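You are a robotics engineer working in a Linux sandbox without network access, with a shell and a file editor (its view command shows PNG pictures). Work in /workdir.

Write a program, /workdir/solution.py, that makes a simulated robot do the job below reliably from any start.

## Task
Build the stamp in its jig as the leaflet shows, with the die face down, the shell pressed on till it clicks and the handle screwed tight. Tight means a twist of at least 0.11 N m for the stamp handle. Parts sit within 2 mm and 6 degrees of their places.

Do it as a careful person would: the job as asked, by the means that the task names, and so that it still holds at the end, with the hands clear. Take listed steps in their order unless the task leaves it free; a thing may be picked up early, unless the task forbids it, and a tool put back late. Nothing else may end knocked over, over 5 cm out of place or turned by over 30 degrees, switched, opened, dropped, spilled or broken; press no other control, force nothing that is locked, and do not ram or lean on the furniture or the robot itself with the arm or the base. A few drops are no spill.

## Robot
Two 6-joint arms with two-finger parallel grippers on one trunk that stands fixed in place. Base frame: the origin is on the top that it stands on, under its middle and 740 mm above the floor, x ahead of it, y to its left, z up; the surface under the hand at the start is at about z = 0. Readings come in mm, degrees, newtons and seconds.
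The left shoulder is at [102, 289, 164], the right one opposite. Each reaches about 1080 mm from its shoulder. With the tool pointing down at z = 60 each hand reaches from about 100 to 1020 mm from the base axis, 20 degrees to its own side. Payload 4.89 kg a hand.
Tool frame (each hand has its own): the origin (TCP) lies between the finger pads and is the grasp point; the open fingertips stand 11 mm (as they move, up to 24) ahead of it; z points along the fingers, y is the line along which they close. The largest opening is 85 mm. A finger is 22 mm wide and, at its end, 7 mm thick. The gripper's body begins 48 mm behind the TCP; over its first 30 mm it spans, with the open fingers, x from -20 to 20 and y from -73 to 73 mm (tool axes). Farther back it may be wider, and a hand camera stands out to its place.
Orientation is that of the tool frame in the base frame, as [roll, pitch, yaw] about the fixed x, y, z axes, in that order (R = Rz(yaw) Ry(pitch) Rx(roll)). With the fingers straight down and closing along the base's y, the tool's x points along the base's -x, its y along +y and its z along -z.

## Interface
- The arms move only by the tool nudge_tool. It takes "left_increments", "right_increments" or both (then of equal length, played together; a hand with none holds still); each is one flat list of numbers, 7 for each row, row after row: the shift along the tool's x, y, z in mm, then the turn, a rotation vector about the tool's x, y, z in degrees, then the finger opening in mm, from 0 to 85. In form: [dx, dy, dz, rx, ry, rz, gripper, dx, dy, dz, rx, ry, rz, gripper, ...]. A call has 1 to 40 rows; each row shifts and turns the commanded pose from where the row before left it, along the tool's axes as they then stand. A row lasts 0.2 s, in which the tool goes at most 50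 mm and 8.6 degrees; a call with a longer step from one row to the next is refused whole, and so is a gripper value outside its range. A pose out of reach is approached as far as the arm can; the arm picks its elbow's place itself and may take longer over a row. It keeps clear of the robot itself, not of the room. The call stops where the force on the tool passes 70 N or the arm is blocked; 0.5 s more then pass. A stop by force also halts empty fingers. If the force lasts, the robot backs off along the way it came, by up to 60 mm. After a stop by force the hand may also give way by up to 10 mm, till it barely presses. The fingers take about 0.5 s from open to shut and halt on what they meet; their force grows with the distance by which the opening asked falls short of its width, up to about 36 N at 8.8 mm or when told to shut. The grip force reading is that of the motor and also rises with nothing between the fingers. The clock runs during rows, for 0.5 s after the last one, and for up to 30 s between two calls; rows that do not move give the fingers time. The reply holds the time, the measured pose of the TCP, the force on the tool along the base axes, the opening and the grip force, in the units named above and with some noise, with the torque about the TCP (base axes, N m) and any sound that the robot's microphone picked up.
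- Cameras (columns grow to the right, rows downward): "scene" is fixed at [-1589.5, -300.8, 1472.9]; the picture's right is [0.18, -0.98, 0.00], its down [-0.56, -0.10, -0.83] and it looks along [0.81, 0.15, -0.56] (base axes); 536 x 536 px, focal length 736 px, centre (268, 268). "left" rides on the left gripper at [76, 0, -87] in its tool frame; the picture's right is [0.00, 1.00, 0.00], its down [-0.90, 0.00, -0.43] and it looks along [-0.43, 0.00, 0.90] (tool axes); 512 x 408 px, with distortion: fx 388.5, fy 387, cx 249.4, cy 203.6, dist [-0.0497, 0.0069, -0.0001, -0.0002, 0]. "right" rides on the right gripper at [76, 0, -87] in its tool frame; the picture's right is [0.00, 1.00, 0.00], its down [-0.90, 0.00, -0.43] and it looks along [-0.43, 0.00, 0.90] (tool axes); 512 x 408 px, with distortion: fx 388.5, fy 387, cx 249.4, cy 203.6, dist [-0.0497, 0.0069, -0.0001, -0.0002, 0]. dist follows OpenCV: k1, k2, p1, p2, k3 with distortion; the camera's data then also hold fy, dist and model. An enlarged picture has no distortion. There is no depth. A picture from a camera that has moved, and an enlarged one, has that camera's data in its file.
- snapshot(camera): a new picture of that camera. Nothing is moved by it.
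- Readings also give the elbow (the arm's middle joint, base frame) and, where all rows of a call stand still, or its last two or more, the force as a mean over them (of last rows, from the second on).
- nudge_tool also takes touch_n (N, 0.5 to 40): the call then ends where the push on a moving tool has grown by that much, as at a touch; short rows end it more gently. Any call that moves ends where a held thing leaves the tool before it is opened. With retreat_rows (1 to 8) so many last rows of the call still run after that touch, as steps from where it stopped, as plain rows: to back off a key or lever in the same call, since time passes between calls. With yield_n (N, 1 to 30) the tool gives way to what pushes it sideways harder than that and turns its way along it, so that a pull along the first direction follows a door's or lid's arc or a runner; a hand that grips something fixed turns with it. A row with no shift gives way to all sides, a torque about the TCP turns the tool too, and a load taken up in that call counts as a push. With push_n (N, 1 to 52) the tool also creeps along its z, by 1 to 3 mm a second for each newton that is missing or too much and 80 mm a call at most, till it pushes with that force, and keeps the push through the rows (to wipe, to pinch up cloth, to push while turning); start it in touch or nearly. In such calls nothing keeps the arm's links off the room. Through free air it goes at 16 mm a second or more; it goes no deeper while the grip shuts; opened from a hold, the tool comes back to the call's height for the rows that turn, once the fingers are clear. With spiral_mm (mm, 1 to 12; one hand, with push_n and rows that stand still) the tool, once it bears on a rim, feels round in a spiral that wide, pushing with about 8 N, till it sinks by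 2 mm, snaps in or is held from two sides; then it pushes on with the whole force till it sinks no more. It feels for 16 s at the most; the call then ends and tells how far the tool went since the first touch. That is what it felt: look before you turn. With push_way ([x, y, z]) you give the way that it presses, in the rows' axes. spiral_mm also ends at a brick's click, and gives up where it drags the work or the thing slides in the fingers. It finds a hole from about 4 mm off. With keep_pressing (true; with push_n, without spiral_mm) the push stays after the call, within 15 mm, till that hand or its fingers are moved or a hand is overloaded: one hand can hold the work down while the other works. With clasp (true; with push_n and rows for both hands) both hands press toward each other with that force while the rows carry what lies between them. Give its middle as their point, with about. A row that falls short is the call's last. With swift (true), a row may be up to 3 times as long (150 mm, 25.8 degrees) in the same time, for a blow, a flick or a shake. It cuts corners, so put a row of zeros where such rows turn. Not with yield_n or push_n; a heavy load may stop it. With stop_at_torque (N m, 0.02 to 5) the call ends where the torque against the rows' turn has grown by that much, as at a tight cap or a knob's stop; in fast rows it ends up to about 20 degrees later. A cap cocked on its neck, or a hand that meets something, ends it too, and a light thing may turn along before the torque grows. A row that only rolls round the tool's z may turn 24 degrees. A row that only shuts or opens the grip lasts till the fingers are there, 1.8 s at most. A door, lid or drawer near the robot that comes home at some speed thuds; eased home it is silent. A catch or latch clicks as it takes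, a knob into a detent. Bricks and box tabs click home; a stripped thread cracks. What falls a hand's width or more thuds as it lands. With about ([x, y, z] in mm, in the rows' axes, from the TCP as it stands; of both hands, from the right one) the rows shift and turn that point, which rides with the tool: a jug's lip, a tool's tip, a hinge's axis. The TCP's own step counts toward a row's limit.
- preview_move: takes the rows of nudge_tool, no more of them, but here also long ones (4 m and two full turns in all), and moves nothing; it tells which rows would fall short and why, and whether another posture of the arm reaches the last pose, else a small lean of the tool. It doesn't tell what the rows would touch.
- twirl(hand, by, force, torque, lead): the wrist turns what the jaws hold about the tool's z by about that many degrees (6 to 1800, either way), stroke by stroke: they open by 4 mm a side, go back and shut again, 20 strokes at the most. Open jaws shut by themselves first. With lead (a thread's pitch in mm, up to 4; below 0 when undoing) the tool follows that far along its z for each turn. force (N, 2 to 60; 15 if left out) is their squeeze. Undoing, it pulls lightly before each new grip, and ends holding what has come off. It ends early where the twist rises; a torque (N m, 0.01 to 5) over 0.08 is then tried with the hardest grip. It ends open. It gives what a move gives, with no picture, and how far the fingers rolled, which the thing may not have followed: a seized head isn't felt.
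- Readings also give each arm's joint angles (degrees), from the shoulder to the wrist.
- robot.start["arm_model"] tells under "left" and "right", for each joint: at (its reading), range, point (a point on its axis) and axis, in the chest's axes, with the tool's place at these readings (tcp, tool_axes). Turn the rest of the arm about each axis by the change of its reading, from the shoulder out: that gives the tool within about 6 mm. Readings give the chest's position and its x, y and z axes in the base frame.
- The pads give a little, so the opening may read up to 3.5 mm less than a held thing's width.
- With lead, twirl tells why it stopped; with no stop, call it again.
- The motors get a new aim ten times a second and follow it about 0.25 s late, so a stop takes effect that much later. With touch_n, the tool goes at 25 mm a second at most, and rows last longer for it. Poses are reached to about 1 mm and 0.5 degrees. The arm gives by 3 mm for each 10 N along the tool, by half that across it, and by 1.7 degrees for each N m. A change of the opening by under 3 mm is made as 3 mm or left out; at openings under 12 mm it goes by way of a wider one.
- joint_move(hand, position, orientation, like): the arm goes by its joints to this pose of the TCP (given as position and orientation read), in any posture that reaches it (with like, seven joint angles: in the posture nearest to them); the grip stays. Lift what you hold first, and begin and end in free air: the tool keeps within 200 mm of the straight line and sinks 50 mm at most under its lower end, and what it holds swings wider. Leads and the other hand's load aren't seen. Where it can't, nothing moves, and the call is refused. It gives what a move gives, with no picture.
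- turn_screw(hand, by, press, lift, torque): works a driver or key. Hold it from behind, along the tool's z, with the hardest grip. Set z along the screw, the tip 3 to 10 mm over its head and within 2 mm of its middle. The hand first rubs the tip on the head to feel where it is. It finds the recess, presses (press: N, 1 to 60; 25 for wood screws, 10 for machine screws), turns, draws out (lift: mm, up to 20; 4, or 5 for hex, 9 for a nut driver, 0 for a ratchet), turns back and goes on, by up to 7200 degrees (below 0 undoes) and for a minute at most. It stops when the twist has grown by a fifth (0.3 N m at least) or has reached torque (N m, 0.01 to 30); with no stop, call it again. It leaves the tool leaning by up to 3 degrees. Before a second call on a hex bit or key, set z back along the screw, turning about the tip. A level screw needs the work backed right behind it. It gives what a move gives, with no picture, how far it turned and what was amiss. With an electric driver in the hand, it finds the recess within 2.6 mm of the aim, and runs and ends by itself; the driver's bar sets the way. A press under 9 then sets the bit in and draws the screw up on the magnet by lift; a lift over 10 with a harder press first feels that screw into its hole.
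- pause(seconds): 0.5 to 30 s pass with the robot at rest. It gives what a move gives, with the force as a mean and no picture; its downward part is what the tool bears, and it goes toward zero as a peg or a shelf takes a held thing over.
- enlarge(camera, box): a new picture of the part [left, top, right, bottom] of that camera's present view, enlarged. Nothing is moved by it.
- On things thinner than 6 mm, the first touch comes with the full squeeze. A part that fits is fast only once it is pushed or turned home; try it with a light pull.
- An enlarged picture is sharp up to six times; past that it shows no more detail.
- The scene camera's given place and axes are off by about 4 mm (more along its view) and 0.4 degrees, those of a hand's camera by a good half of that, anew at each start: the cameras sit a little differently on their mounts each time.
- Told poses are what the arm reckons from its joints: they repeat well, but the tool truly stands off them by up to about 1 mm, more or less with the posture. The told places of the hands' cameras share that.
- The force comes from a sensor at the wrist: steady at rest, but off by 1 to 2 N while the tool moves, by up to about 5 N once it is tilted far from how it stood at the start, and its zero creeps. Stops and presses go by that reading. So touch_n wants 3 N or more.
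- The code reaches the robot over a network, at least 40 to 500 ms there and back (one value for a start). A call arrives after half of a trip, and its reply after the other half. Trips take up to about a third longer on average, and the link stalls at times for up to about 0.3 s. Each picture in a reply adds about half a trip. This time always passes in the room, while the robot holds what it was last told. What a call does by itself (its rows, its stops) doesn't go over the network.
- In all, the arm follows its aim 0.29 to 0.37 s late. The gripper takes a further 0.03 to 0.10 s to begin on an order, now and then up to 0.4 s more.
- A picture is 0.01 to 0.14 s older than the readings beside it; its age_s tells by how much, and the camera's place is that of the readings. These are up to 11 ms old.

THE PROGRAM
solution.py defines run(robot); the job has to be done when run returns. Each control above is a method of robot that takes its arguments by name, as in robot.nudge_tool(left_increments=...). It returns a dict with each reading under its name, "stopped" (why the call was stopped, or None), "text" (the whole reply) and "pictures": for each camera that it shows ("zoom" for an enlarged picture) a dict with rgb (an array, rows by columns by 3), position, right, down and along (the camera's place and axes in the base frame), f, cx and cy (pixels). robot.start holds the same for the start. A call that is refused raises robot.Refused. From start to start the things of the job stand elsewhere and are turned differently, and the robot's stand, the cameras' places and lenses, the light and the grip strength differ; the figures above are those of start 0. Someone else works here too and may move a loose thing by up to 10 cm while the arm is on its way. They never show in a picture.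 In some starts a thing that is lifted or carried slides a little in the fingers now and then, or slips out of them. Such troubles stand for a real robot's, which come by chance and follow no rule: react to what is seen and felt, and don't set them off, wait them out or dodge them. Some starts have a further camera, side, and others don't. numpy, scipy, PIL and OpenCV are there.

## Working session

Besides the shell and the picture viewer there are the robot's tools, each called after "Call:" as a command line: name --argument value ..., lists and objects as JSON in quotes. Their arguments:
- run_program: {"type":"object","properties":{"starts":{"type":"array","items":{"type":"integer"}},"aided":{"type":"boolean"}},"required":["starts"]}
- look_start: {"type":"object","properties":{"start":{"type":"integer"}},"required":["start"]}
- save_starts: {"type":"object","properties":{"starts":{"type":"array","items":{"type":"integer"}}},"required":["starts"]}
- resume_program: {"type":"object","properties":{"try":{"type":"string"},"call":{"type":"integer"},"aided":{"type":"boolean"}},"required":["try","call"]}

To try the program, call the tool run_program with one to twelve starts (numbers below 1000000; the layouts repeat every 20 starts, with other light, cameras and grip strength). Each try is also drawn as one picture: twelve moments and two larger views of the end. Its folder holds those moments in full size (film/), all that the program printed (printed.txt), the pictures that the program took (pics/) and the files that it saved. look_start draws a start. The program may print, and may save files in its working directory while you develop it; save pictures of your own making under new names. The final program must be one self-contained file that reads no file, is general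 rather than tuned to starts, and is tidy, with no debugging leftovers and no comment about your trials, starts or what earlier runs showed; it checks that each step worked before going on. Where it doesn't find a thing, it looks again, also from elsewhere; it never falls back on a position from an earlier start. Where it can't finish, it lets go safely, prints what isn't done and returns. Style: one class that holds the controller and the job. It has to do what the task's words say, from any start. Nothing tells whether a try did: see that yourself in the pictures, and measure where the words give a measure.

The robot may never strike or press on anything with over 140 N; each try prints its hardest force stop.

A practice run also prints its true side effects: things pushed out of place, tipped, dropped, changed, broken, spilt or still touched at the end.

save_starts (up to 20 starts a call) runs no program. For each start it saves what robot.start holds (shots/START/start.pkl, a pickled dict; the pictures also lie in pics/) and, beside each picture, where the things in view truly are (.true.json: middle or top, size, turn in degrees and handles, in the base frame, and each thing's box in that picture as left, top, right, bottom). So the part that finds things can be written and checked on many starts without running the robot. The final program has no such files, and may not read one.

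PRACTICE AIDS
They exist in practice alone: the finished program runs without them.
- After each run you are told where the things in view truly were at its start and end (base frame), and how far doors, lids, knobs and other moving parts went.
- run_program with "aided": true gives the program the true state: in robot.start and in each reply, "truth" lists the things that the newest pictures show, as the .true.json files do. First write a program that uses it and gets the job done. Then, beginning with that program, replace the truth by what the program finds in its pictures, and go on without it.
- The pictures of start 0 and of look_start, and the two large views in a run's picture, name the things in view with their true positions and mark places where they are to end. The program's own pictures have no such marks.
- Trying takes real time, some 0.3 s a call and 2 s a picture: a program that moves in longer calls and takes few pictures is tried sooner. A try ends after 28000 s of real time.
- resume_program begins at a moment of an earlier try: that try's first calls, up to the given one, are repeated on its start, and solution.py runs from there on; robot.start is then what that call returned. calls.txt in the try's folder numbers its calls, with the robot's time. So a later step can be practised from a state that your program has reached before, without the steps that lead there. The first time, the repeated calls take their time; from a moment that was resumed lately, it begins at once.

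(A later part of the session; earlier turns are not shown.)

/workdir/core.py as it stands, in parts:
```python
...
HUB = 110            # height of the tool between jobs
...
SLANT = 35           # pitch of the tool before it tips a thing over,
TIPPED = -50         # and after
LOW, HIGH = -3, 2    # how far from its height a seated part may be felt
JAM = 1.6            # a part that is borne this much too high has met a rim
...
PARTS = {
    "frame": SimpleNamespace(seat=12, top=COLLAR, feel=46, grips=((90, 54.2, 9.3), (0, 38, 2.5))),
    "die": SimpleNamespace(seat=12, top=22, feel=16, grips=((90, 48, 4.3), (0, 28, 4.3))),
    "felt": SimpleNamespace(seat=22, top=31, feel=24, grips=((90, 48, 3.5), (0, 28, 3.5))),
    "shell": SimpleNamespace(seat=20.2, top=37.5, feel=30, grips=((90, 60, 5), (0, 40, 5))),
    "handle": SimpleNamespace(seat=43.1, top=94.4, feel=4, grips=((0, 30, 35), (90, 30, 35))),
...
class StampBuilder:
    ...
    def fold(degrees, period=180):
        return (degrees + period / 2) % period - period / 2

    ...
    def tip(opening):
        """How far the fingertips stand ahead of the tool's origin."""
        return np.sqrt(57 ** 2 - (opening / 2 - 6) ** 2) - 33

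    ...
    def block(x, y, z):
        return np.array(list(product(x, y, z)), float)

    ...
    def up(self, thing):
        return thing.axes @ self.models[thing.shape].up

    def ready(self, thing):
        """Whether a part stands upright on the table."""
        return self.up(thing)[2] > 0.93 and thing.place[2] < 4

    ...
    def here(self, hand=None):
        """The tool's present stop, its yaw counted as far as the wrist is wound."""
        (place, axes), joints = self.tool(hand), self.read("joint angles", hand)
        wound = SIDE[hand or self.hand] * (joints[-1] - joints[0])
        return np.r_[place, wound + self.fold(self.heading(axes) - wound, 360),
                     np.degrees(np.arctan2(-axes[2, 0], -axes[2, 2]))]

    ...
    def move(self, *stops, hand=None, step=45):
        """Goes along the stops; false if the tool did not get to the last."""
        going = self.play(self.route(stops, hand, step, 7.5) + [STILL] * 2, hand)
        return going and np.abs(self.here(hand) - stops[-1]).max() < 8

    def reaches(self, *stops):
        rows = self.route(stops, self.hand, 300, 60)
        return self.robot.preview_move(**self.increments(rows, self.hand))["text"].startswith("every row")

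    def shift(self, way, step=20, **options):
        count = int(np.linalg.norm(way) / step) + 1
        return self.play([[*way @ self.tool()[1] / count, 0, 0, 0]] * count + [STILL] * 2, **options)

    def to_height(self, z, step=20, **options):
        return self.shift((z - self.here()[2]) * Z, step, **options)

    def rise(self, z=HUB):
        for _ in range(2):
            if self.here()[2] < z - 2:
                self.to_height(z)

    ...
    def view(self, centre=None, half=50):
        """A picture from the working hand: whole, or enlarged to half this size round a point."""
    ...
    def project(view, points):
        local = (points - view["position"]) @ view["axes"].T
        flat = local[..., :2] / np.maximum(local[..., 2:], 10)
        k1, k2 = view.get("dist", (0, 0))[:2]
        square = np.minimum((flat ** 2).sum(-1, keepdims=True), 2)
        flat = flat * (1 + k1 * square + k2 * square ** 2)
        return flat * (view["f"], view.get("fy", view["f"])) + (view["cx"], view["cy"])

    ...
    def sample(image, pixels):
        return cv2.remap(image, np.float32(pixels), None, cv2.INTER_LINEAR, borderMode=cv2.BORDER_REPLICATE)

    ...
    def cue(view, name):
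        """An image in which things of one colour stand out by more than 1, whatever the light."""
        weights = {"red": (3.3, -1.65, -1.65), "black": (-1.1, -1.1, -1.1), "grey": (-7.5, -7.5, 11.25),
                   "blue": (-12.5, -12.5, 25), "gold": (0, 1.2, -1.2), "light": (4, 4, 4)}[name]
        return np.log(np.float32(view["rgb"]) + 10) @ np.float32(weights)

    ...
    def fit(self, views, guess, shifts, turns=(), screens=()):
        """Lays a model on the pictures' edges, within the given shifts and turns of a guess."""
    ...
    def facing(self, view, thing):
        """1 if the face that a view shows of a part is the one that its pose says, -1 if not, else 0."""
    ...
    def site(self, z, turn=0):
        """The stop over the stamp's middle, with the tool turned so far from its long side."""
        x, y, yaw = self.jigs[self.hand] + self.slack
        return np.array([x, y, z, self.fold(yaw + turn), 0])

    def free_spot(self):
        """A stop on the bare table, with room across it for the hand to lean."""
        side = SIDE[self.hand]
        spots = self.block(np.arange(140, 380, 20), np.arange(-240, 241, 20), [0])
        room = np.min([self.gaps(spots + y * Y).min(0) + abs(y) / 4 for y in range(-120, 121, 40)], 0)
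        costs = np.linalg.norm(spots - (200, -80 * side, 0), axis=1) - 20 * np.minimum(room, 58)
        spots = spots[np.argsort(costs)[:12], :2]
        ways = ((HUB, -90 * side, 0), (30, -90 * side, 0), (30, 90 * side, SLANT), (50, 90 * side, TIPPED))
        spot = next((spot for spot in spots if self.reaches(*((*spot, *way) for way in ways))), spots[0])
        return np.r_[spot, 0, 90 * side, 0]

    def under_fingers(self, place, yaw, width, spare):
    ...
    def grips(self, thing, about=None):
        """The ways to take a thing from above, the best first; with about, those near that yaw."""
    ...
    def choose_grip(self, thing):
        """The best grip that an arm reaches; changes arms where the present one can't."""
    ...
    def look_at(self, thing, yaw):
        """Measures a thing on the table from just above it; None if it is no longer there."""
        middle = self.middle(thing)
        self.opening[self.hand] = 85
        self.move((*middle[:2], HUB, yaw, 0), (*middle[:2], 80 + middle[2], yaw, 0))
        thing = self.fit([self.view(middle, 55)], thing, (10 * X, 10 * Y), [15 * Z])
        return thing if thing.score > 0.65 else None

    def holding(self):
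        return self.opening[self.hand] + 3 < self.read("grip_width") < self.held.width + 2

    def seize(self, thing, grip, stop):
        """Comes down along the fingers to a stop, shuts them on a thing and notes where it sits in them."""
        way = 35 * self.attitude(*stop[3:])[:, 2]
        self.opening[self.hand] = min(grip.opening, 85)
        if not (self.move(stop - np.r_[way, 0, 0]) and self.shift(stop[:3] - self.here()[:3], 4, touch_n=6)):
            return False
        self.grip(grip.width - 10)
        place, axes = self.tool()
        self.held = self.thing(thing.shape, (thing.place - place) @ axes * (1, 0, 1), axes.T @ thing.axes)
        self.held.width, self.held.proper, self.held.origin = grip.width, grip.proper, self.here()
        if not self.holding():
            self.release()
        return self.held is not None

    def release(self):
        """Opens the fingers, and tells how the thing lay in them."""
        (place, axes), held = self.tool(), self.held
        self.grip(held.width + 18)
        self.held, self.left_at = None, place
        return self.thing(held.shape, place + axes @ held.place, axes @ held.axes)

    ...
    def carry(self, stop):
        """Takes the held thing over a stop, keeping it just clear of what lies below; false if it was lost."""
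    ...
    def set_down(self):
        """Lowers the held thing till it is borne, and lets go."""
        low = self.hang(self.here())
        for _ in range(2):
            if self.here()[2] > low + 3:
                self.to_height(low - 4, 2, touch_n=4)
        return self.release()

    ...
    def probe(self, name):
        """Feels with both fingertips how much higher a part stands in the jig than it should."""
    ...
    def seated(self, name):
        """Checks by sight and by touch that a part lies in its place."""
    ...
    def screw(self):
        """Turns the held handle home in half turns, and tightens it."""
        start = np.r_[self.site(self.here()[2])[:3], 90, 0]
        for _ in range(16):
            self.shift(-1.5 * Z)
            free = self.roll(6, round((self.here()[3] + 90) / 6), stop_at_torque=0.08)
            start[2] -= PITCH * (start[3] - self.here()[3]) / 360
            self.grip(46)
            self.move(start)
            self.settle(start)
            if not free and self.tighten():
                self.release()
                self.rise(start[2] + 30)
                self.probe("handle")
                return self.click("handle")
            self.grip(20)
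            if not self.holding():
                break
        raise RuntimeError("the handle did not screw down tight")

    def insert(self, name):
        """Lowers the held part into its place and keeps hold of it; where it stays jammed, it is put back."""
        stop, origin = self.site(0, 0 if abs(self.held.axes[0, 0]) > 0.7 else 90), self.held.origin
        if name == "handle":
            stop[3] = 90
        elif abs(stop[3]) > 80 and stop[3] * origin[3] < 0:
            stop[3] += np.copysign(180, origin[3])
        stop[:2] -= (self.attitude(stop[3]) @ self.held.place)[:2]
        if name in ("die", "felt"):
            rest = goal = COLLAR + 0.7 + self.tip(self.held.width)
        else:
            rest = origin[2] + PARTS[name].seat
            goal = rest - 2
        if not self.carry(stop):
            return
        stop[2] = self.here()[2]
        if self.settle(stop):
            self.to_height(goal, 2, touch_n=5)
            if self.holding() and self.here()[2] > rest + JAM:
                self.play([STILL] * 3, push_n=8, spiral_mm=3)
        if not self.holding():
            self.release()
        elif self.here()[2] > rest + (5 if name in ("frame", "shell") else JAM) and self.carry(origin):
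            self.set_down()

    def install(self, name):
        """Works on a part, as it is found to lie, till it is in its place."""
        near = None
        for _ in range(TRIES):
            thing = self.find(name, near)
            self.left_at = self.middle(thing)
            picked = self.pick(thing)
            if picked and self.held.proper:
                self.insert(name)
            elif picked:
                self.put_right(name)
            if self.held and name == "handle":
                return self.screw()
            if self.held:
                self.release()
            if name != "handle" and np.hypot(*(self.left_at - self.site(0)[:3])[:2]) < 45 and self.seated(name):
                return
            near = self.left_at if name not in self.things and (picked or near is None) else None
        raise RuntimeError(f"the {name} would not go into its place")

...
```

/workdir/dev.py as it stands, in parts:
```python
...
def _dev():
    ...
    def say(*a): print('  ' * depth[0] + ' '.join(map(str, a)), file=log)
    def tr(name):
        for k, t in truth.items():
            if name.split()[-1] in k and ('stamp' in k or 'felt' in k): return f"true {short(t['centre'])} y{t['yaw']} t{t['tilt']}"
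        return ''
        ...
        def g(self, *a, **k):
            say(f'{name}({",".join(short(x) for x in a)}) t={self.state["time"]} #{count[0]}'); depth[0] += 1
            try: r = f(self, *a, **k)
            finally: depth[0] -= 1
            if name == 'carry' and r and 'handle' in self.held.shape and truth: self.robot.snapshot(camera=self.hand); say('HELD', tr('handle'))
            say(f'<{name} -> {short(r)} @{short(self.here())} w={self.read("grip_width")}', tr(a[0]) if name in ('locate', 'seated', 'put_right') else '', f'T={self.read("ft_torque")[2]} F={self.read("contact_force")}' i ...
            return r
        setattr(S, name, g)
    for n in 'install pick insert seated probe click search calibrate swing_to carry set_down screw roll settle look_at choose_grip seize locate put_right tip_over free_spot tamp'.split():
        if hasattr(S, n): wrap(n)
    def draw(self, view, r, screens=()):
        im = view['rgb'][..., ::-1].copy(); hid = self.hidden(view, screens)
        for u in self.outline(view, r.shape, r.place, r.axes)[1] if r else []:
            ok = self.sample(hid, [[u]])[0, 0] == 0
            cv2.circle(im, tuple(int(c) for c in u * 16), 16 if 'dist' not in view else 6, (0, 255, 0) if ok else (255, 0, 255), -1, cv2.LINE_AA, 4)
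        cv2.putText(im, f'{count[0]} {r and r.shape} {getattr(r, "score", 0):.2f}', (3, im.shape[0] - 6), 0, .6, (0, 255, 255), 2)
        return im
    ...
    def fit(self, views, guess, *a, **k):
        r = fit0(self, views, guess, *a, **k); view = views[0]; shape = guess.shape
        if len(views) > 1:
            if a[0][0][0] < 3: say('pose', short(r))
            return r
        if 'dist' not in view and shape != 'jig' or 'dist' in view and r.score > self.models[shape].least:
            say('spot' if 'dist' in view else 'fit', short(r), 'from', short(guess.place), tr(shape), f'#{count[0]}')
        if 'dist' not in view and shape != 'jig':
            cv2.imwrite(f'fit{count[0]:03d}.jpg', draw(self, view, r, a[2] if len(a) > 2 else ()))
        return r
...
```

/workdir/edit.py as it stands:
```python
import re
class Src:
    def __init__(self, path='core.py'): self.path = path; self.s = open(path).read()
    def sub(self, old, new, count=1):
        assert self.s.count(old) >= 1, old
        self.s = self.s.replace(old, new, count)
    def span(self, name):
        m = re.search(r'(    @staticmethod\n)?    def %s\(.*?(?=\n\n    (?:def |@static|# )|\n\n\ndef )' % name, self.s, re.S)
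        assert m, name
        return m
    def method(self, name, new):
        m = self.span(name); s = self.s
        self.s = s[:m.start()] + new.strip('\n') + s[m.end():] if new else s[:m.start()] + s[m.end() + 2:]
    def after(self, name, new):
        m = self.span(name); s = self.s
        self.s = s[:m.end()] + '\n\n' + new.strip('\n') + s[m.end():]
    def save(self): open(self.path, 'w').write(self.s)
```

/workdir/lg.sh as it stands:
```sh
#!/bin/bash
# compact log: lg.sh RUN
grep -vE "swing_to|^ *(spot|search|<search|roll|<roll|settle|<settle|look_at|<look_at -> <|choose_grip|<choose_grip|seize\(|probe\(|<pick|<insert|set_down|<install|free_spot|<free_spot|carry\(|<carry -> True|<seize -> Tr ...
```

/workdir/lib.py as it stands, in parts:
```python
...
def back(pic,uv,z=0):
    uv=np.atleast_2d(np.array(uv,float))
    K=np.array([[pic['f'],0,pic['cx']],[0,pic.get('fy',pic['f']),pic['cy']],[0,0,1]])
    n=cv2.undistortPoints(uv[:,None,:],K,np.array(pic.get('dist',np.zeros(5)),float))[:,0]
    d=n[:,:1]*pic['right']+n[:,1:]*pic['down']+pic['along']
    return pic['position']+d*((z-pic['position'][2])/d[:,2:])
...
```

Call:
run_program --starts '[20,22,23,24,25,26,28,29,31,33,37,39]' --aided true

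```text
start 20: the program ran to its end; ended at 1561 s after 843 calls; force stops 0; side effects: none; picture: runs/034_start20/film.png
truly, at the start (base frame, mm): stamp frame middle [397.0, 38.0, 8.0], turned -32.0 degrees; stamp die middle [400.0, 161.0, 5.0], turned -108.0 degrees; ink felt middle [212.0, 164.0, 5.0], turned -149.0 degrees; stamp shell middle [213.0, -141.0, 14.0], turned -159.0 degrees; stamp handle middle [164.0, 83.0, 14.0], turned 84.0 degrees; leaflet middle [571.0, 75.0, 133.0], turned -87.0 degrees; pack of photo paper middle [612.0, 607.0, 39.0], turned -93.0 degrees; pack of photo paper middle [610.0, 610.0, 13.0], turned -86.0 degrees
truly, at the end (base frame, mm): stamp frame middle [290.0, 50.0, 20.0], turned -91.0 degrees; stamp shell middle [290.0, 50.0, 33.0], turned 89.0 degrees; stamp handle middle [290.0, 50.0, 66.0], turned 144.0 degrees; leaflet middle [571.0, 75.0, 133.0], turned -87.0 degrees
The stamp is built.

start 22: the program ran to its end; ended at 1440 s after 774 calls; force stops 0; side effects: none; picture: runs/034_start22/film.png
truly, at the start (base frame, mm): stamp frame middle [364.0, -183.0, 8.0], turned -37.0 degrees; stamp die middle [219.0, 137.0, 5.0], turned -94.0 degrees; ink felt middle [295.0, 175.0, 5.0], turned 61.0 degrees; stamp shell middle [206.0, 12.0, 14.0], turned -12.0 degrees; stamp handle middle [223.0, -155.0, 14.0], turned 115.0 degrees; leaflet middle [635.0, -72.0, 133.0], turned -86.0 degrees; box of label rolls middle [700.0, -550.0, 31.0], turned -97.0 degrees; pack of photo paper middle [662.0, 557.0, 39.0], turned -93.0 degrees
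truly, at the end (base frame, mm): stamp frame middle [340.0, 0.0, 20.0], turned 89.0 degrees; stamp die middle [340.0, 0.0, 17.0], turned 89.0 degrees; ink felt middle [340.0, 0.0, 27.0], turned 89.0 degrees; stamp shell middle [340.0, 0.0, 33.0], turned -91.0 degrees; stamp handle middle [340.0, 0.0, 66.0], turned 53.0 degrees; leaflet middle [635.0, -72.0, 133.0], turned -86.0 degrees
The stamp is built.

start 23: the program ran to its end; ended at 1638 s after 836 calls; force stops 0; side effects: none; picture: runs/034_start23/film.png
truly, at the start (base frame, mm): leaflet middle [544.0, -32.0, 133.0], turned -88.0 degrees; box of label rolls middle [600.0, -600.0, 31.0], turned -97.0 degrees
truly, at the end (base frame, mm): stamp frame middle [240.0, -50.0, 20.0], turned -91.0 degrees; stamp shell middle [240.0, -50.0, 33.0], turned -91.0 degrees; stamp handle middle [240.0, -50.0, 66.0], turned -8.0 degrees; leaflet middle [544.0, -32.0, 133.0], turned -88.0 degrees
The stamp is built.

start 24: the program ran to its end; ended at 823 s after 507 calls; force stops 0; side effects: none; picture: runs/034_start24/film.png
truly, at the start (base frame, mm): stamp frame middle [230.0, 94.0, 8.0], turned 131.0 degrees; stamp die middle [418.0, -46.0, 5.0], turned -133.0 degrees; ink felt middle [202.0, 210.0, 5.0], turned -12.0 degrees; stamp shell middle [222.0, -88.0, 14.0], turned -59.0 degrees; stamp handle middle [322.0, -245.0, 14.0], turned 172.0 degrees; leaflet middle [626.0, 32.0, 133.0], turned -86.0 degrees; box of label rolls middle [700.0, -500.0, 31.0], turned -97.0 degrees; pack of photo paper middle [662.0, 607.0, 39.0], turned -93.0 degrees
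truly, at the end (base frame, mm): stamp frame middle [340.0, 50.0, 20.0], turned -90.0 degrees; stamp die middle [340.0, 50.0, 17.0], turned -90.0 degrees; ink felt middle [287.0, 55.0, 13.0], turned -117.0 degrees; stamp shell middle [222.0, -88.0, 14.0], turned -59.0 degrees; stamp handle middle [322.0, -245.0, 14.0], turned 172.0 degrees; leaflet middle [626.0, 32.0, 133.0], turned -86.0 degrees
Not done: felt, shell, handle (the felt would not go into its place).

start 25: the program ran to its end; ended at 1460 s after 838 calls; force stops 0; side effects: none; picture: runs/034_start25/film.png
truly, at the start (base frame, mm): stamp frame middle [128.0, 130.0, 8.0], turned -45.0 degrees; stamp die middle [174.0, 46.0, 5.0], turned -138.0 degrees; ink felt middle [336.0, 142.0, 5.0], turned 155.0 degrees; stamp shell middle [146.0, -47.0, 14.0], turned 97.0 degrees; stamp handle middle [325.0, -167.0, 14.0], turned 134.0 degrees; leaflet middle [607.0, -75.0, 133.0], turned -95.0 degrees; pack of photo paper middle [612.0, 557.0, 39.0], turned -93.0 degrees; pack of photo paper middle [610.0, 560.0, 13.0], turned -86.0 degrees
truly, at the end (base frame, mm): stamp frame middle [290.0, 0.0, 20.0], turned -91.0 degrees; stamp die middle [290.0, 0.0, 17.0], turned 89.0 degrees; ink felt middle [290.0, 0.0, 27.0], turned -91.0 degrees; stamp shell middle [290.0, 0.0, 33.0], turned 89.0 degrees; stamp handle middle [290.0, 0.0, 66.0], turned 14.0 degrees; leaflet middle [607.0, -75.0, 133.0], turned -95.0 degrees
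The stamp is built.

start 26: the program ran to its end; ended at 995 s after 541 calls; force stops 0; side effects: none; picture: runs/034_start26/film.png
truly, at the start (base frame, mm): stamp shell middle [392.0, -59.0, 14.0], turned -168.0 degrees; stamp handle middle [380.0, -222.0, 14.0], turned 33.0 degrees; leaflet middle [592.0, -64.0, 133.0], turned -99.0 degrees; box of label rolls middle [650.0, -550.0, 31.0], turned -97.0 degrees
truly, at the end (base frame, mm): 
Not done: die, felt, shell, handle (the die would not go into its place).

start 28: the program ran to its end; ended at 1676 s after 821 calls; force stops 0; side effects: none; picture: runs/034_start28/film.png
truly, at the start (base frame, mm): stamp frame middle [287.0, 76.0, 8.0], turned -22.0 degrees; stamp die middle [382.0, 69.0, 5.0], turned -30.0 degrees; ink felt middle [326.0, 143.0, 5.0], turned 154.0 degrees; stamp shell middle [466.0, 17.0, 14.0], turned 171.0 degrees; stamp handle middle [262.0, -160.0, 14.0], turned -12.0 degrees; leaflet middle [638.0, -168.0, 133.0], turned -90.0 degrees; pack of photo paper middle [662.0, 507.0, 39.0], turned -93.0 degrees; pack of photo paper middle [660.0, 510.0, 13.0], turned -86.0 degrees
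truly, at the end (base frame, mm): stamp frame middle [340.0, -50.0, 20.0], turned -90.0 degrees; stamp die middle [341.0, -50.0, 17.0], turned 90.0 degrees; ink felt middle [341.0, -50.0, 27.0], turned 90.0 degrees; stamp shell middle [340.0, -50.0, 33.0], turned 90.0 degrees; stamp handle middle [340.0, -50.0, 66.0], turned 99.0 degrees; leaflet middle [638.0, -168.0, 133.0], turned -90.0 degrees
The stamp is built.

start 29: the program ran to its end; ended at 1560 s after 722 calls; force stops 0; side effects: none; picture: runs/034_start29/film.png
truly, at the start (base frame, mm): stamp frame middle [337.0, 129.0, 8.0], turned -83.0 degrees; stamp die middle [185.0, 45.0, 5.0], turned 167.0 degrees; ink felt middle [467.0, 110.0, 5.0], turned -78.0 degrees; stamp shell middle [370.0, -154.0, 14.0], turned -42.0 degrees; stamp handle middle [235.0, -47.0, 14.0], turned -82.0 degrees; leaflet middle [648.0, 33.0, 133.0], turned -90.0 degrees; pack of photo paper middle [662.0, 557.0, 39.0], turned -93.0 degrees; box of label rolls middle [700.0, -550.0, 31.0], turned -97.0 degrees; pack of photo paper middle [660.0, 560.0, 13.0], turned -86.0 degrees
truly, at the end (base frame, mm): stamp frame middle [340.0, 0.0, 20.0], turned 90.0 degrees; stamp die middle [340.0, -1.0, 20.0], turned 90.0 degrees; ink felt middle [467.0, 110.0, 5.0], turned -78.0 degrees; stamp shell middle [370.0, -154.0, 14.0], turned -42.0 degrees; stamp handle middle [235.0, -47.0, 14.0], turned -82.0 degrees; leaflet middle [648.0, 33.0, 133.0], turned -90.0 degrees
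Not done: die, felt, shell, handle (the die would not go into its place).

start 31: the program ran to its end; ended at 1868 s after 884 calls; force stops 0; side effects: none; picture: runs/034_start31/film.png
truly, at the start (base frame, mm): stamp frame middle [135.0, 64.0, 8.0], turned 113.0 degrees; stamp die middle [414.0, 315.0, 5.0], turned -33.0 degrees; ink felt middle [147.0, 157.0, 5.0], turned -37.0 degrees; stamp shell middle [206.0, -240.0, 14.0], turned -130.0 degrees; stamp handle middle [230.0, -130.0, 14.0], turned -130.0 degrees; leaflet middle [503.0, -134.0, 133.0], turned -91.0 degrees; pack of photo paper middle [562.0, 557.0, 39.0], turned -93.0 degrees; pack of photo paper middle [560.0, 560.0, 13.0], turned -86.0 degrees
truly, at the end (base frame, mm): stamp frame middle [240.0, 0.0, 20.0], turned 89.0 degrees; stamp shell middle [240.0, 0.0, 33.0], turned -91.0 degrees; stamp handle middle [240.0, 0.0, 66.0], turned 62.0 degrees; leaflet middle [503.0, -134.0, 133.0], turned -91.0 degrees
The stamp is built.

start 33: the program ran to its end; ended at 1676 s after 853 calls; force stops 0; side effects: none; picture: runs/034_start33/film.png
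truly, at the start (base frame, mm): stamp handle middle [436.0, -88.0, 14.0], turned -124.0 degrees; box of label rolls middle [650.0, -600.0, 31.0], turned -97.0 degrees; leaflet middle [610.0, -91.0, 133.0], turned -91.0 degrees
truly, at the end (base frame, mm): stamp frame middle [290.0, -50.0, 20.0], turned 89.0 degrees; stamp shell middle [290.0, -50.0, 33.0], turned -91.0 degrees; stamp handle middle [290.0, -50.0, 66.0], turned -24.0 degrees; leaflet middle [610.0, -91.0, 133.0], turned -91.0 degrees
The stamp is built.

start 37: the program ran to its end; ended at 1663 s after 896 calls; force stops 0; side effects: none; picture: runs/034_start37/film.png
truly, at the start (base frame, mm): stamp shell middle [293.0, -207.0, 14.0], turned 84.0 degrees; leaflet middle [615.0, -51.0, 133.0], turned -106.0 degrees; box of label rolls middle [700.0, -550.0, 31.0], turned -97.0 degrees
truly, at the end (base frame, mm): stamp frame middle [340.0, 0.0, 20.0], turned -90.0 degrees; stamp shell middle [340.0, 0.0, 33.0], turned -90.0 degrees; stamp handle middle [340.0, 0.0, 66.0], turned -115.0 degrees; leaflet middle [615.0, -51.0, 133.0], turned -106.0 degrees
The stamp is built.

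start 39: the program ran to its end; ended at 2163 s after 1123 calls; force stops 0; side effects: none; picture: runs/034_start39/film.png
truly, at the start (base frame, mm): stamp frame middle [199.0, -54.0, 8.0], turned 31.0 degrees; stamp die middle [294.0, 357.0, 5.0], turned -14.0 degrees; ink felt middle [473.0, 7.0, 5.0], turned 136.0 degrees; stamp shell middle [418.0, 151.0, 14.0], turned 13.0 degrees; stamp handle middle [334.0, -204.0, 14.0], turned 36.0 degrees; leaflet middle [648.0, -105.0, 133.0], turned -84.0 degrees; pack of photo paper middle [662.0, 557.0, 39.0], turned -93.0 degrees; pack of photo paper middle [660.0, 560.0, 13.0], turned -86.0 degrees
truly, at the end (base frame, mm): stamp frame middle [218.0, 83.0, 8.0], turned -4.0 degrees; stamp shell middle [218.0, 83.0, 21.0], turned -4.0 degrees; stamp handle middle [218.0, 83.0, 59.0], turned 85.0 degrees; leaflet middle [648.0, -105.0, 133.0], turned -84.0 degrees
Not done: handle (the handle is nowhere to be seen).
```

```bash
cd /workdir; ./lg.sh runs/034_start24 170 | sed -n '/install(felt/,$p' | grep -vE "^pose|^locate\(|^pick|^tip_over|^<probe" | head -16; echo ======; ./lg.sh runs/034_start26 170 | sed -n '/install(die/,$p' | grep -vE "^pose|^locate\(|^pick|^tip_over|^<probe" | head -32
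```

```text
install(felt) #316
DROP felt at 37 row 9 of 14
<carry -> False  
<seated -> False true [290,90,12] y-90.0 t35 
<locate -> <felt [292.5,90.8,7.9] score=0.96 yaw=-90.1 tilt=35> true [290,90,12] y-90.0 t35 
<set_down -> <felt [179.2,69.7,7.8] yaw=-179.5 tilt=35>  
<put_right -> None true [179,67,5] y-180.0 t0 
<locate -> <felt [179.3,67.3,0] yaw=0.22> true [179,67,5] y-180.0 t0 
DROP felt at 44 row 9 of 15
<carry -> False  
<seated -> False true [287,55,13] y-117.0 t21 
<locate -> <felt [288.9,55.2,8.3] score=0.94 yaw=59.1 tilt=22> true [287,55,13] y-117.0 t21 
<locate -> <felt [288.9,55,8.4] score=0.94 yaw=59.3 tilt=21> true [287,55,13] y-117.0 t21 
<locate -> <felt [288.9,55,8.4] score=0.96 yaw=59.2 tilt=22> true [287,55,13] y-117.0 t21 
<locate -> <felt [288.9,55.1,8.5] score=0.96 yaw=-120.8 tilt=21> true [287,55,13] y-117.0 t21 
<locate -> <felt [288.9,55.1,8.3] score=0.94 yaw=59.2 tilt=22> true [287,55,13] y-117.0 t21 
======
install(die) #182
DROP die at 65 row 6 of 11
<carry -> False  
<seated -> False true [315,63,15] y-112.0 t26 
<locate -> <die [315.5,60,9.5] score=0.69 yaw=73.5 tilt=28> true [315,63,15] y-112.0 t26 
<set_down -> <die [199.8,145.6,8.3] yaw=90.5 tilt=27>  
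<put_right -> None true [201,144,5] y-90.0 t0 
<locate -> <die [201.6,144.5,0] yaw=90.3> true [201,144,5] y-90.0 t0 
DROP die at 15 row 7 of 10
<carry -> False  
<seated -> False true [273,43,25] y-86.0 t27 
<locate -> <die [272.8,40.3,19.4] score=0.63 yaw=-84.9 tilt=27> true [273,43,25] y-86.0 t27 
<set_down -> <die [200,136.8,9] yaw=-89.6 tilt=28>  
<put_right -> None true [200,135,5] y-90.0 t0 
<locate -> <die [200.1,135,0] yaw=89.5> true [200,135,5] y-90.0 t0 
<seize -> False  
DROP die at 49 row 4 of 9
<carry -> False  
<seated -> False true [229,77,5] y-120.0 t180 
<locate -> <die [226.7,78.1,10.4] score=0.39 yaw=60.8 tilt=166> true [229,77,5] y-120.0 t180 
<set_down -> <die [200.5,139.2,10.3] yaw=-179.8 tilt=166>  
! #376 None  [200.1, 148.2, 110.0] F [0.6, 0.0, -0.2] w 66.0 SHORT 75.4, 80.7, 104.9, 156.9] right_elbow: [143.1, -182.9, 507.1] right hand out of reach, approached as fa
! #377 None  [200.3, 148.3, 109.1] F [0.1, 0.2, -0.2] w 63.3 SHORT 75.5, 80.8, 104.9, 156.8] right_elbow: [143.1, -182.9, 507.1] right hand out of reach, approached as fa
<seize -> False  
<tip_over -> None  
<put_right -> None true [201,142,5] y0.0 t180 
<locate -> <die [199.8,140.5,13.8] score=0.4 yaw=-1.49 tilt=176> true [201,142,5] y0.0 t180 
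<set_down -> <die [200.3,139.3,13.1] yaw=89.9 tilt=176>  
! #408 None  [200.6, 149.2, 109.6] F [0.9, 0.4, -0.5] w 45.9 SHORT 76.0, 81.7, 105.1, 156.4] right_elbow: [141.9, -183.9, 508.0] right hand out of reach, approached as fa
! #409 None  [200.8, 149.1, 108.4] F [0.4, 0.4, 0.2] w 43.2 SHORT 76.1, 81.8, 105.1, 156.4] right_elbow: [141.9, -183.9, 508.0] right hand out of reach, approached as far
<seize -> False  
<tip_over -> None  
```

```bash
cd /workdir; ./lg.sh runs/034_start29 170 | sed -n '/install(die/,$p' | grep -vE "^pose|^locate\(|^pick|^tip_over|^<probe" | head -30; echo ======; ./lg.sh runs/034_start39 170 | sed -n '/install(handle/,$p' | grep -vE "^pose|^locate\(|^tip_over|^<probe" | head -60
```

```text
install(die) #209
DROP die at 84 row 5 of 13
<carry -> False  
<seated -> False true [252,26,5] y134.0 t0 
<locate -> <die [251.8,25.5,0] yaw=134.9> true [252,26,5] y134.0 t0 
DROP die at 83 row 0 of 9
<carry -> False  
<seated -> False true [252,25,5] y134.0 t0 
<locate -> <die [252.2,25.2,0] yaw=134.7> true [252,25,5] y134.0 t0 
DROP die at 29 row 4 of 9
<carry -> False  
<seated -> False true [266,4,5] y88.0 t180 
<locate -> <die [266.5,3.5,11.2] score=0.5 yaw=88.6 tilt=173> true [266,4,5] y88.0 t180 
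<seize -> False  
! #331 stopped in row 3 (right hand): it sank and bears again, or is held from two sides; the commanded pose is now t  [339.6, 0.5, 43.0] F [-0.1, -0.9, 0.4] w 28.1 
tamp() #336
<tamp -> None  
tamp() #340
<tamp -> None  
tamp() #344
<tamp -> None  
<seated -> False true [340,-1,20] y90.0 t180 
<locate -> <die [338.9,1.35,32.9] score=0.42 yaw=90.4 tilt=170> true [340,-1,20] y90.0 t180 
<seize -> False  
tamp() #375
<tamp -> None  
tamp() #379
<tamp -> None  
tamp() #383
<tamp -> None  
======
install(handle) #548
pick(<lying handle [320.7,-195.4,0] score=0.9 yaw=147>) #548
HELD true [199,64,27] y-27.0 t84
<set_down -> <lying handle [198.7,79.5,0.7] yaw=90.3>  
HELD true [199,91,43] y-79.0 t1
<set_down -> <lying handle [198.4,106.7,41.2] yaw=90 tilt=85>  
<tip_over -> <lying handle [198.4,106.7,41.2] yaw=90 tilt=85>  
<put_right -> None true [199,91,28] y-79.0 t0 
pick(<handle [198.4,90.3,0] yaw=90>) #577
DROP handle at 76 row 4 of 10
<carry -> False  
<locate -> <handle [270.9,44.4,0] yaw=132.6> true [272,44,28] y-79.0 t0 
pick(<handle [270.9,44.4,0] yaw=132.6>) #602
pick(<handle [269.5,44.3,0] score=0.9 yaw=1.76>) #616
DROP handle at 42 row 6 of 16
<carry -> False  
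<locate -> <handle [165.8,101.4,12.1] score=0.92 yaw=-43.5 tilt=86> true [187,81,14] y-112.0 t85 
pick(<handle [165.8,101.4,12.1] score=0.92 yaw=-43.5 tilt=86>) #641
HELD true [200,65,28] y20.0 t86
<set_down -> <handle [199.7,36.8,12.2] yaw=89.6 tilt=85>  
HELD true [200,92,43] y78.0 t1
<set_down -> <handle [199.9,91.8,-0.66] yaw=91.9 tilt=1>  
<tip_over -> <handle [199.9,91.8,-0.66] yaw=91.9 tilt=1>  
<put_right -> None true [200,92,28] y78.0 t0 
pick(<handle [199.9,92.2,0] yaw=91.9>) #666
HELD true [340,-1,76] y-112.0 t3
<set_down -> <handle [199.8,92.7,24.5] yaw=98.7>  
<carry -> False  
<locate -> None true [201,90,59] y84.0 t0 
<locate -> <handle [220.7,124.6,13.5] score=0.39 yaw=83.2 tilt=90> true [201,90,59] y84.0 t0 
pick(<handle [220.7,124.6,13.5] score=0.39 yaw=83.2 tilt=90>) #756
<seize -> False  
<locate -> <handle [193.5,79.7,13.8] score=0.41 yaw=-177.2 tilt=89> true [221,88,59] y84.0 t0 
pick(<handle [193.5,79.7,13.8] score=0.41 yaw=-177.2 tilt=89>) #813
<seize -> False  
<locate -> None true [220,86,59] y85.0 t0 
<locate -> None true [220,86,59] y85.0 t0 
<locate -> <handle [193.9,77.3,13.7] score=0.4 yaw=-178.6 tilt=88> true [220,86,59] y85.0 t0 
pick(<handle [193.9,77.3,13.7] score=0.4 yaw=-178.6 tilt=88>) #939
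<seize -> False  
<locate -> <handle [193.1,75.6,13.4] score=0.39 yaw=-170.4 tilt=89> true [219,85,59] y85.0 t0 
pick(<handle [193.1,75.6,13.4] score=0.39 yaw=-170.4 tilt=89>) #996
<seize -> False  
<locate -> None true [218,83,59] y85.0 t0 
<locate -> None true [218,83,59] y85.0 t0 
<locate -> None true [218,83,59] y85.0 t0 
cpu 257.65088317299995 {'right': array([339.75519286,   0.66201463,  90.06558871]), 'left': array([340.38958102,  -0.34152839,  89.87898076])}
```

```bash
cd /workdir; for s in 20 22 23 24 25 26 28 29 31 33 37; do grep -B2 -m2 "<seize -> False" runs/034_start$s/log.txt | sed -e 's/^ *//' -e 's/shape=//g' -e 's/place=//g' -e 's/stopped in row//' -e 's/the force on the tool changed by as much as was asked; the commanded pose now/touch/' | grep -E "^(seize|!|<seize)" | cut -c1-230 | sed "s/^/$s: /"; done; echo; sed -n '/install(handle/,$p' runs/034_start39/log.txt | grep -A14 "HELD true \[340" | sed -e 's/^ *//' | cut -c1-200; grep -m1 -A3 "#376 None" runs/034_start26/log.txt | cut -c1-420 | head -1;  grep -A1 "free_spot()" runs/034_start26/log.txt | head -8 | cut -c1-100
```

```text
22: seize(<die [140.2,155.1,14.6] yaw=-155.5 tilt=90>,<[140.3,161.6,11.5] yaw=-90.5 width=47.9 opening=63.9 proper=False cost=-25.4>,[140.4,169.7,31.1,-90.5,35]) t=586.6 #324
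22: ! nudge_tool #325 None  [141.1, 168.6, 110.6] F [-0.6, 0.0, -1.8] w 63.9 SHORT  71.9, 77.5, 99.7, 165.0] right_elbow: [128.8, -168.0, 498.9] right hand out of reach, approached as far as the arm can: row 1 (row 1: the arm would me
22: <seize -> False @[141.1,168.6,110.6,-89.1,33.6] w=63.9  
25: seize(<die [199.7,136.5,25] yaw=-87.7 tilt=94>,<[199.5,143,31.6] yaw=-87.7 width=28 opening=44 proper=False cost=-25.4>,[199.1,152.4,53.1,-87.7,35]) t=364.3 #221
25: ! nudge_tool #222 None  [198.7, 149.8, 110.9] F [1.6, -1.4, 0.1] w 44.0 SHORT 76.0, 81.8, 103.8, 157.5] right_elbow: [143.2, -186.9, 509.0] right hand out of reach, approached as far as the arm can: row 1 (row 1: the arm would mee
25: <seize -> False @[198.7,149.8,110.9,-85,32.7] w=44.0  
26: seize(<die [199.5,134.8,0] score=0.98 yaw=89.8>,<[199.5,134.8,4.3] yaw=-0.21 width=48 opening=64 proper=True cost=-19>,[199.5,134.8,25.4,-0.21,0]) t=579.3 #309
26: <seize -> False @[199.7,135.9,25.6,-0.3,-0.1] w=66.0  
26: seize(<die [200.5,139.2,10.3] yaw=-179.8 tilt=166>,<[200.5,140.7,1.5] yaw=-89.8 width=47.9 opening=63.9 proper=False cost=-25.1>,[200.5,148.8,25,-89.8,35]) t=714.1 #376
26: ! nudge_tool #377 None  [200.3, 148.3, 109.1] F [0.1, 0.2, -0.2] w 63.3 SHORT 75.5, 80.8, 104.9, 156.8] right_elbow: [143.1, -182.9, 507.1] right hand out of reach, approached as far as the arm can: row 1 (row 1: the arm would mee
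26: <seize -> False @[200.3,148.3,109.1,-83.6,34] w=63.3  
29: seize(<frame [337.4,128.9,0] score=0.85 yaw=96.9>,<[337.4,128.9,9.3] yaw=6.9 width=54.2 opening=70.2 proper=True cost=-18.9>,[337.4,128.9,29.3,6.9,0]) t=77.9 #39
29: <seize -> False @[338.1,129.4,29.2,7,-0.1] w=72.0  
29: seize(<die [266.5,3.5,11.2] score=0.5 yaw=88.6 tilt=173>,<[265.9,3.9,1.5] yaw=88.6 width=28.5 opening=44.5 proper=False cost=-23.8>,[265.9,3.9,24.9,88.6,0]) t=553.3 #303
29: ! nudge_tool #305  11 (right hand): touch   [266.4, 4.3, 27.9] F [-0.7, -0.7, 0.9] w 44.7 
29: <seize -> False @[266.4,4.3,27.9,88.5,-0] w=44.7  
31: seize(<frame [134.7,63.9,0] score=0.88 yaw=113.3>,<[134.7,63.9,9.3] yaw=23.3 width=54.2 opening=70.2 proper=True cost=-18.8>,[134.7,63.9,29.3,23.3,0]) t=86.5 #42
31: <seize -> False @[134.9,64,29.5,23.4,-0.1] w=72.0  
37: seize(<die [199.4,95.8,14.5] yaw=-101.2 tilt=90>,<[199.5,102.3,11.3] yaw=-90.8 width=48 opening=64 proper=False cost=-25.4>,[199.6,110.4,30.9,-90.8,35]) t=491.0 #271
37: <seize -> False @[200,110.5,31.6,-90.6,35] w=66.0  

HELD true [340,-1,76] y-112.0 t3
<carry -> True @[340.1,0.4,113.6,90.1,-0.2] w=29.2  
settle([340.3,0.86,113.6,90,0]) t=1332.1 #676
<settle -> True @[340,0.7,113.5,89.9,0.1] w=29.2  
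! nudge_tool #680 stopped in row 4 (right hand): the force on the tool changed by as much as was asked; the commanded pose now l  [340.1, 0.8, 111.6] F [0.6, 1.7, 0.0] w 29.2 
carry([199.2,92.4,58.6,-81,0.3]) t=1356.9 #681
set_down() t=1369.5 #686
! nudge_tool #687 stopped in row 17 (right hand): the force on the tool changed by as much as was asked; the commanded pose now   [199.9, 93.3, 83.2] F [-0.8, 0.8, 0.5] w 29.7 
! nudge_tool #688 stopped in row 3 (right hand): the force on the tool changed by as much as was asked; the commanded pose now l  [199.9, 92.9, 83.1] F [-0.8, 0.0, 0.2] w 29.7 
<set_down -> <shape=handle place=[199.8,92.7,24.5] yaw=98.7> @[199.9,92.9,83.1,-81.1,0.3] w=48.1  
<carry -> False @[199.9,92.9,83.1,-81.1,0.3] w=48.1  
<insert -> None @[199.9,92.9,83.1,-81.1,0.3] w=48.1  
locate(handle,[199.9,92.9,83.1]) t=1377.1 #689
pose <shape=handle place=[172.7,81.5,15.1] score=0.25 yaw=176.7 tilt=91>
pose <shape=handle place=[226.2,88,17.1] score=0.18 yaw=12.5 tilt=92>
      ! nudge_tool #376 None  [200.1, 148.2, 110.0] F [0.6, 0.0, -0.2] w 66.0 SHORT 75.4, 80.7, 104.9, 156.9] right_elbow: [143.1, -182.9, 507.1] right hand out of reach, approached as far as the arm can: row 25 (row 25: the arm would meet the other arm; short by 0.0 mm and 6.0 degre
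    free_spot() t=148.1 #73
    <free_spot -> [200,140,0,-90,0] @[280.6,-15.6,38.4,11.8,0.2] w=58.5  
--
    free_spot() t=262.2 #134
    <free_spot -> [200,140,0,-90,0] @[275.7,16,39.4,-11.6,-0.2] w=57.6  
--
    free_spot() t=425.6 #219
    <free_spot -> [200,140,0,-90,0] @[312.1,55.5,36.4,73.3,0.1] w=29.1  
```

```bash
cd /workdir; for s in 26 29 31 37; do grep -A60 -m1 "<seize -> False" runs/034_start$s/log.txt | sed -e 's/^ *//' -e 's/shape=//g' -e 's/place=//g' | grep -E "^(<locate|fit|<seize)" | head -3| cut -c1-170 | sed "s/^/$s: /"; done; sed -n '308,313p' runs/034_start26/calls.txt;  sed -n '38,43p' runs/034_start29/calls.txt; sed -n '41,46p' runs/034_start31/calls.txt
```

```text
26: <seize -> False @[199.7,135.9,25.6,-0.3,-0.1] w=66.0  
26: fit <die [255.3,159.1,0] score=0.98 yaw=94.4> from [256.3,157,0] true [255,159,5] y-86.0 t0 #332
26: <seize -> True @[255.6,158.9,25.8,4.5,0.1] w=48.0  
29: <seize -> False @[338.1,129.4,29.2,7,-0.1] w=72.0  
29: <locate -> <frame [388.2,187.2,0] yaw=98.9> @[363.3,75.1,130.1,115,-0.1] w=85.3 true [387,187,8] y-81.0 t0 
29: fit <frame [387.5,187.1,0] score=0.85 yaw=99> from [388.2,187.2,0] true [387,187,8] y-81.0 t0 #63
31: <seize -> False @[134.9,64,29.5,23.4,-0.1] w=72.0  
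31: <locate -> <frame [71.3,109.8,0] yaw=109.5> @[159.9,9.5,129.8,114.9,-0.1] w=85.2 true [72,109,8] y110.0 t0 
31: fit <frame [71.1,109.2,0] score=0.85 yaw=109.5> from [71.3,109.8,0] true [72,109,8] y110.0 t0 #64
37: <seize -> False @[200,110.5,31.6,-90.6,35] w=66.0  
37: <locate -> <die [200.1,79,0] yaw=-179.8> @[225.3,56,129.7,115.2,0.2] w=84.7 true [199,79,5] y-180.0 t0 
37: fit <die [199.8,79,0] score=0.95 yaw=179.8> from [200.1,79,0] true [199,79,5] y-180.0 t0 #295
308 579.3 s nudge_tool
309 579.7 s enlarge
310 581.5 s nudge_tool
311 584.7 s nudge_tool
312 586.7 s nudge_tool
313 588.6 s nudge_tool
38 77.9 s nudge_tool
39 78.2 s enlarge
40 79.9 s nudge_tool
41 83.0 s nudge_tool
42 85.1 s nudge_tool
43 87.0 s nudge_tool
41 86.5 s nudge_tool
42 86.9 s enlarge
43 88.7 s nudge_tool
44 91.9 s nudge_tool
45 93.9 s nudge_tool
46 95.9 s nudge_tool
```

```bash
cd /workdir; python3 - <<'E'
from edit import Src
s=Src()
# A
s.sub('''        """Lowers the held part into its place and keeps hold of it; where it stays jammed, it is put back."""''',
'''        """Lowers the held part into its place and keeps hold of it; where it stays jammed, it is put back,
        unless the shell has snapped on, for then the whole stamp could come along."""''')
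s.sub('''        if not self.holding():
            self.release()
        elif self.here()[2] > rest + (5 if name in ("frame", "shell") else JAM) and self.carry(origin):
            self.set_down()
''','''        jammed = self.here()[2] > rest + (5 if name in ("frame", "shell") else JAM)
        if not self.holding():
            self.release()
        elif jammed and "snap" not in self.heard and self.carry(origin):
            self.set_down()
''')
# B
s.sub('''        """Turns the held handle home in half turns, and tightens it."""''','''        """Turns the held handle home in half turns, and tightens it; false if it fell off."""''')
s.sub('''            if not self.holding():
                break
        raise RuntimeError("the handle did not screw down tight")''','''            if not self.holding():
                self.release()
                return False
        raise RuntimeError("the handle did not screw down tight")''')
s.after('screw','''
    def retake(self):
        """Takes hold of a handle that is felt to stand on the stud."""
        part = PARTS["handle"]
        _, width, tips = part.grips[0]
        stop = np.r_[self.site(part.seat + tips + self.tip(width))[:3], 90, 0]
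        self.rise(stop[2] + 35)
        if not HIGH < self.probe("handle") < 9:
            return False
        self.rise(stop[2] + 35)
        grip = SimpleNamespace(width=width, opening=width + 16, proper=True)
        return self.seize(self.thing("handle", self.site(part.seat)[:3], np.eye(3)), grip, stop)
''')
s.sub('''            if self.held and name == "handle":
                return self.screw()
            if self.held:
                self.release()
            if name != "handle" and np.hypot(*(self.left_at - self.site(0)[:3])[:2]) < 45 and self.seated(name):
                return
''','''            if self.held and name != "handle":
                self.release()
            at_jig = np.hypot(*(self.left_at - self.site(0)[:3])[:2]) < 45
            if name == "handle":
                done = (self.held or at_jig and self.retake()) and self.screw()
            else:
                done = at_jig and self.seated(name)
            if done:
                return
''')
# C
s.method('pick','''
    def drag(self, thing):
        """Pulls a thing that the fingers can't get round away from the jig, with their tips on its top."""
        middle = self.middle(thing)
        way = (middle - self.site(0)[:3]) * (1, 1, 0)
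        if np.linalg.norm(way) < 25:
            return
        self.rise()
        self.opening[self.hand] = 0
        if self.move((*middle[:2], HUB, self.fold(np.degrees(np.arctan2(-way[0], way[1]))), 0)):
            self.to_height(middle[2] + self.tip(0), 3, touch_n=4)
            self.shift(30 * way / np.linalg.norm(way), 1.5, push_n=4)
            self.left_at = self.here()[:3]

    def pick(self, thing):
        """Takes a thing from above."""
        grip = self.choose_grip(thing)
        if not grip:
            self.drag(thing)
        elif self.ready(thing) or thing.shape == "lying handle":
            thing = self.look_at(thing, grip.yaw)
            grip = thing and next(iter(self.grips(thing, grip.yaw)), None)
        else:
            self.move((*grip.place[:2], HUB, grip.yaw, 0))
        return bool(grip) and self.seize(thing, grip, np.r_[grip.place + self.tip(grip.width) * Z, grip.yaw, 0])
''')
# D
s.sub('''        spots = spots[np.argsort(costs)[:12], :2]
        ways = ((HUB, -90 * side, 0), (30, -90 * side, 0), (30, 90 * side, SLANT), (50, 90 * side, TIPPED))
        spot = next((spot for spot in spots if self.reaches(*((*spot, *way) for way in ways))), spots[0])
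        return np.r_[spot, 0, 90 * side, 0]
''','''        stops = [np.r_[spot, 90 * side, 0] for spot in spots[np.argsort(costs)[:40]]]
        ways = np.array([(0, 0, HUB, -180, 0), (0, 0, 30, -180, 0), (0, -40, HUB, 0, SLANT), (0, -40, 50, 0, SLANT),
                         (0, 40, 40, 0, TIPPED)]) * (1, side, 1, side, 1)
        return next((stop for stop in stops if self.reaches(*stop + ways)), stops[0])
''')
# E
s.sub('''        """Measures a thing on the table from just above it; None if it is no longer there."""''','''        """Measures a thing on the table from just above it; None if it isn't there, or not that way up."""''')
s.sub('''        thing = self.fit([self.view(middle, 55)], thing, (10 * X, 10 * Y), [15 * Z])
        return thing if thing.score > 0.65 else None''','''        view = self.view(middle, 55)
        thing = self.fit([view], thing, (10 * X, 10 * Y), [15 * Z])
        return thing if thing.score > 0.65 and self.facing(view, thing) >= 0 else None''')
s.save()
d=Src('dev.py')
d.sub("free_spot tamp'","free_spot tamp drag retake'")
d.sub("            cv2.imwrite(f'fit{count[0]:03d}.jpg'","""            m = self.models[shape]
            if m.badge:
                px = self.project(view, self.block(range(-8, 9), range(-4, 5), [np.vstack(m.solids)[:, 2].max()]) @ r.axes.T + r.place); im = self.cue(view, m.badge[0])
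                say('BADGE', shape, round(float(self.sample(im, [px]).mean() - np.median(im)), 2), self.facing(view, r), tr(shape))
            cv2.imwrite(f'fit{count[0]:03d}.jpg'""")
d.save()
E
awk 'length>120{print FILENAME": "FNR": "length}' core.py; (cat core.py; echo "SEED = 3; DROPS = dict(frame=2, die=3, felt=2, shell=1, handle=2)"; cat drop2.py dev.py) > solution.py; python3 -c "import core"
```

```text
(no output)
```

Call:
run_program --starts '[24,26,29,39]' --aided true

```text
start 24: the program ran to its end; ended at 1436 s after 807 calls; force stops 0; side effects: none; picture: runs/035_start24/film.png
truly, at the start (base frame, mm): stamp frame middle [230.0, 94.0, 8.0], turned 131.0 degrees; stamp die middle [418.0, -46.0, 5.0], turned -133.0 degrees; ink felt middle [202.0, 210.0, 5.0], turned -12.0 degrees; stamp shell middle [222.0, -88.0, 14.0], turned -59.0 degrees; stamp handle middle [322.0, -245.0, 14.0], turned 172.0 degrees; leaflet middle [626.0, 32.0, 133.0], turned -86.0 degrees; box of label rolls middle [700.0, -500.0, 31.0], turned -97.0 degrees; pack of photo paper middle [662.0, 607.0, 39.0], turned -93.0 degrees
truly, at the end (base frame, mm): stamp frame middle [340.0, 50.0, 20.0], turned -91.0 degrees; stamp die middle [340.0, 51.0, 17.0], turned -91.0 degrees; ink felt middle [340.0, 50.0, 27.0], turned -91.0 degrees; stamp shell middle [340.0, 50.0, 33.0], turned -91.0 degrees; stamp handle middle [340.0, 50.0, 66.0], turned -65.0 degrees; leaflet middle [626.0, 32.0, 133.0], turned -86.0 degrees
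The stamp is built.

start 26: the program ran to its end; ended at 1651 s after 890 calls; force stops 0; side effects: none; picture: runs/035_start26/film.png
truly, at the start (base frame, mm): stamp shell middle [392.0, -59.0, 14.0], turned -168.0 degrees; stamp handle middle [380.0, -222.0, 14.0], turned 33.0 degrees; leaflet middle [592.0, -64.0, 133.0], turned -99.0 degrees; box of label rolls middle [650.0, -550.0, 31.0], turned -97.0 degrees
truly, at the end (base frame, mm): stamp frame middle [290.0, 0.0, 20.0], turned 90.0 degrees; stamp shell middle [290.0, 0.0, 33.0], turned -90.0 degrees; stamp handle middle [290.0, 0.0, 66.0], turned -24.0 degrees; leaflet middle [592.0, -64.0, 133.0], turned -99.0 degrees
The stamp is built.

start 29: the program ran to its end; ended at 1579 s after 829 calls; force stops 0; side effects: none; picture: runs/035_start29/film.png
truly, at the start (base frame, mm): stamp frame middle [337.0, 129.0, 8.0], turned -83.0 degrees; stamp die middle [185.0, 45.0, 5.0], turned 167.0 degrees; ink felt middle [467.0, 110.0, 5.0], turned -78.0 degrees; stamp shell middle [370.0, -154.0, 14.0], turned -42.0 degrees; stamp handle middle [235.0, -47.0, 14.0], turned -82.0 degrees; leaflet middle [648.0, 33.0, 133.0], turned -90.0 degrees; pack of photo paper middle [662.0, 557.0, 39.0], turned -93.0 degrees; box of label rolls middle [700.0, -550.0, 31.0], turned -97.0 degrees; pack of photo paper middle [660.0, 560.0, 13.0], turned -86.0 degrees
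truly, at the end (base frame, mm): stamp frame middle [340.0, 0.0, 20.0], turned -91.0 degrees; stamp die middle [340.0, 0.0, 17.0], turned 89.0 degrees; ink felt middle [340.0, 0.0, 27.0], turned -91.0 degrees; stamp shell middle [340.0, 0.0, 33.0], turned 89.0 degrees; stamp handle middle [340.0, 0.0, 66.0], turned 31.0 degrees; leaflet middle [648.0, 33.0, 133.0], turned -90.0 degrees
The stamp is built.

start 39: the program ran to its end; ended at 1706 s after 815 calls; force stops 0; side effects: none; picture: runs/035_start39/film.png
truly, at the start (base frame, mm): stamp frame middle [199.0, -54.0, 8.0], turned 31.0 degrees; stamp die middle [294.0, 357.0, 5.0], turned -14.0 degrees; ink felt middle [473.0, 7.0, 5.0], turned 136.0 degrees; stamp shell middle [418.0, 151.0, 14.0], turned 13.0 degrees; stamp handle middle [334.0, -204.0, 14.0], turned 36.0 degrees; leaflet middle [648.0, -105.0, 133.0], turned -84.0 degrees; pack of photo paper middle [662.0, 557.0, 39.0], turned -93.0 degrees; pack of photo paper middle [660.0, 560.0, 13.0], turned -86.0 degrees
truly, at the end (base frame, mm): stamp frame middle [340.0, 0.0, 20.0], turned 89.0 degrees; stamp shell middle [340.0, 0.0, 33.0], turned 89.0 degrees; stamp handle middle [340.0, 0.0, 66.0], turned 157.0 degrees; leaflet middle [648.0, -105.0, 133.0], turned -84.0 degrees
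The stamp is built.
```

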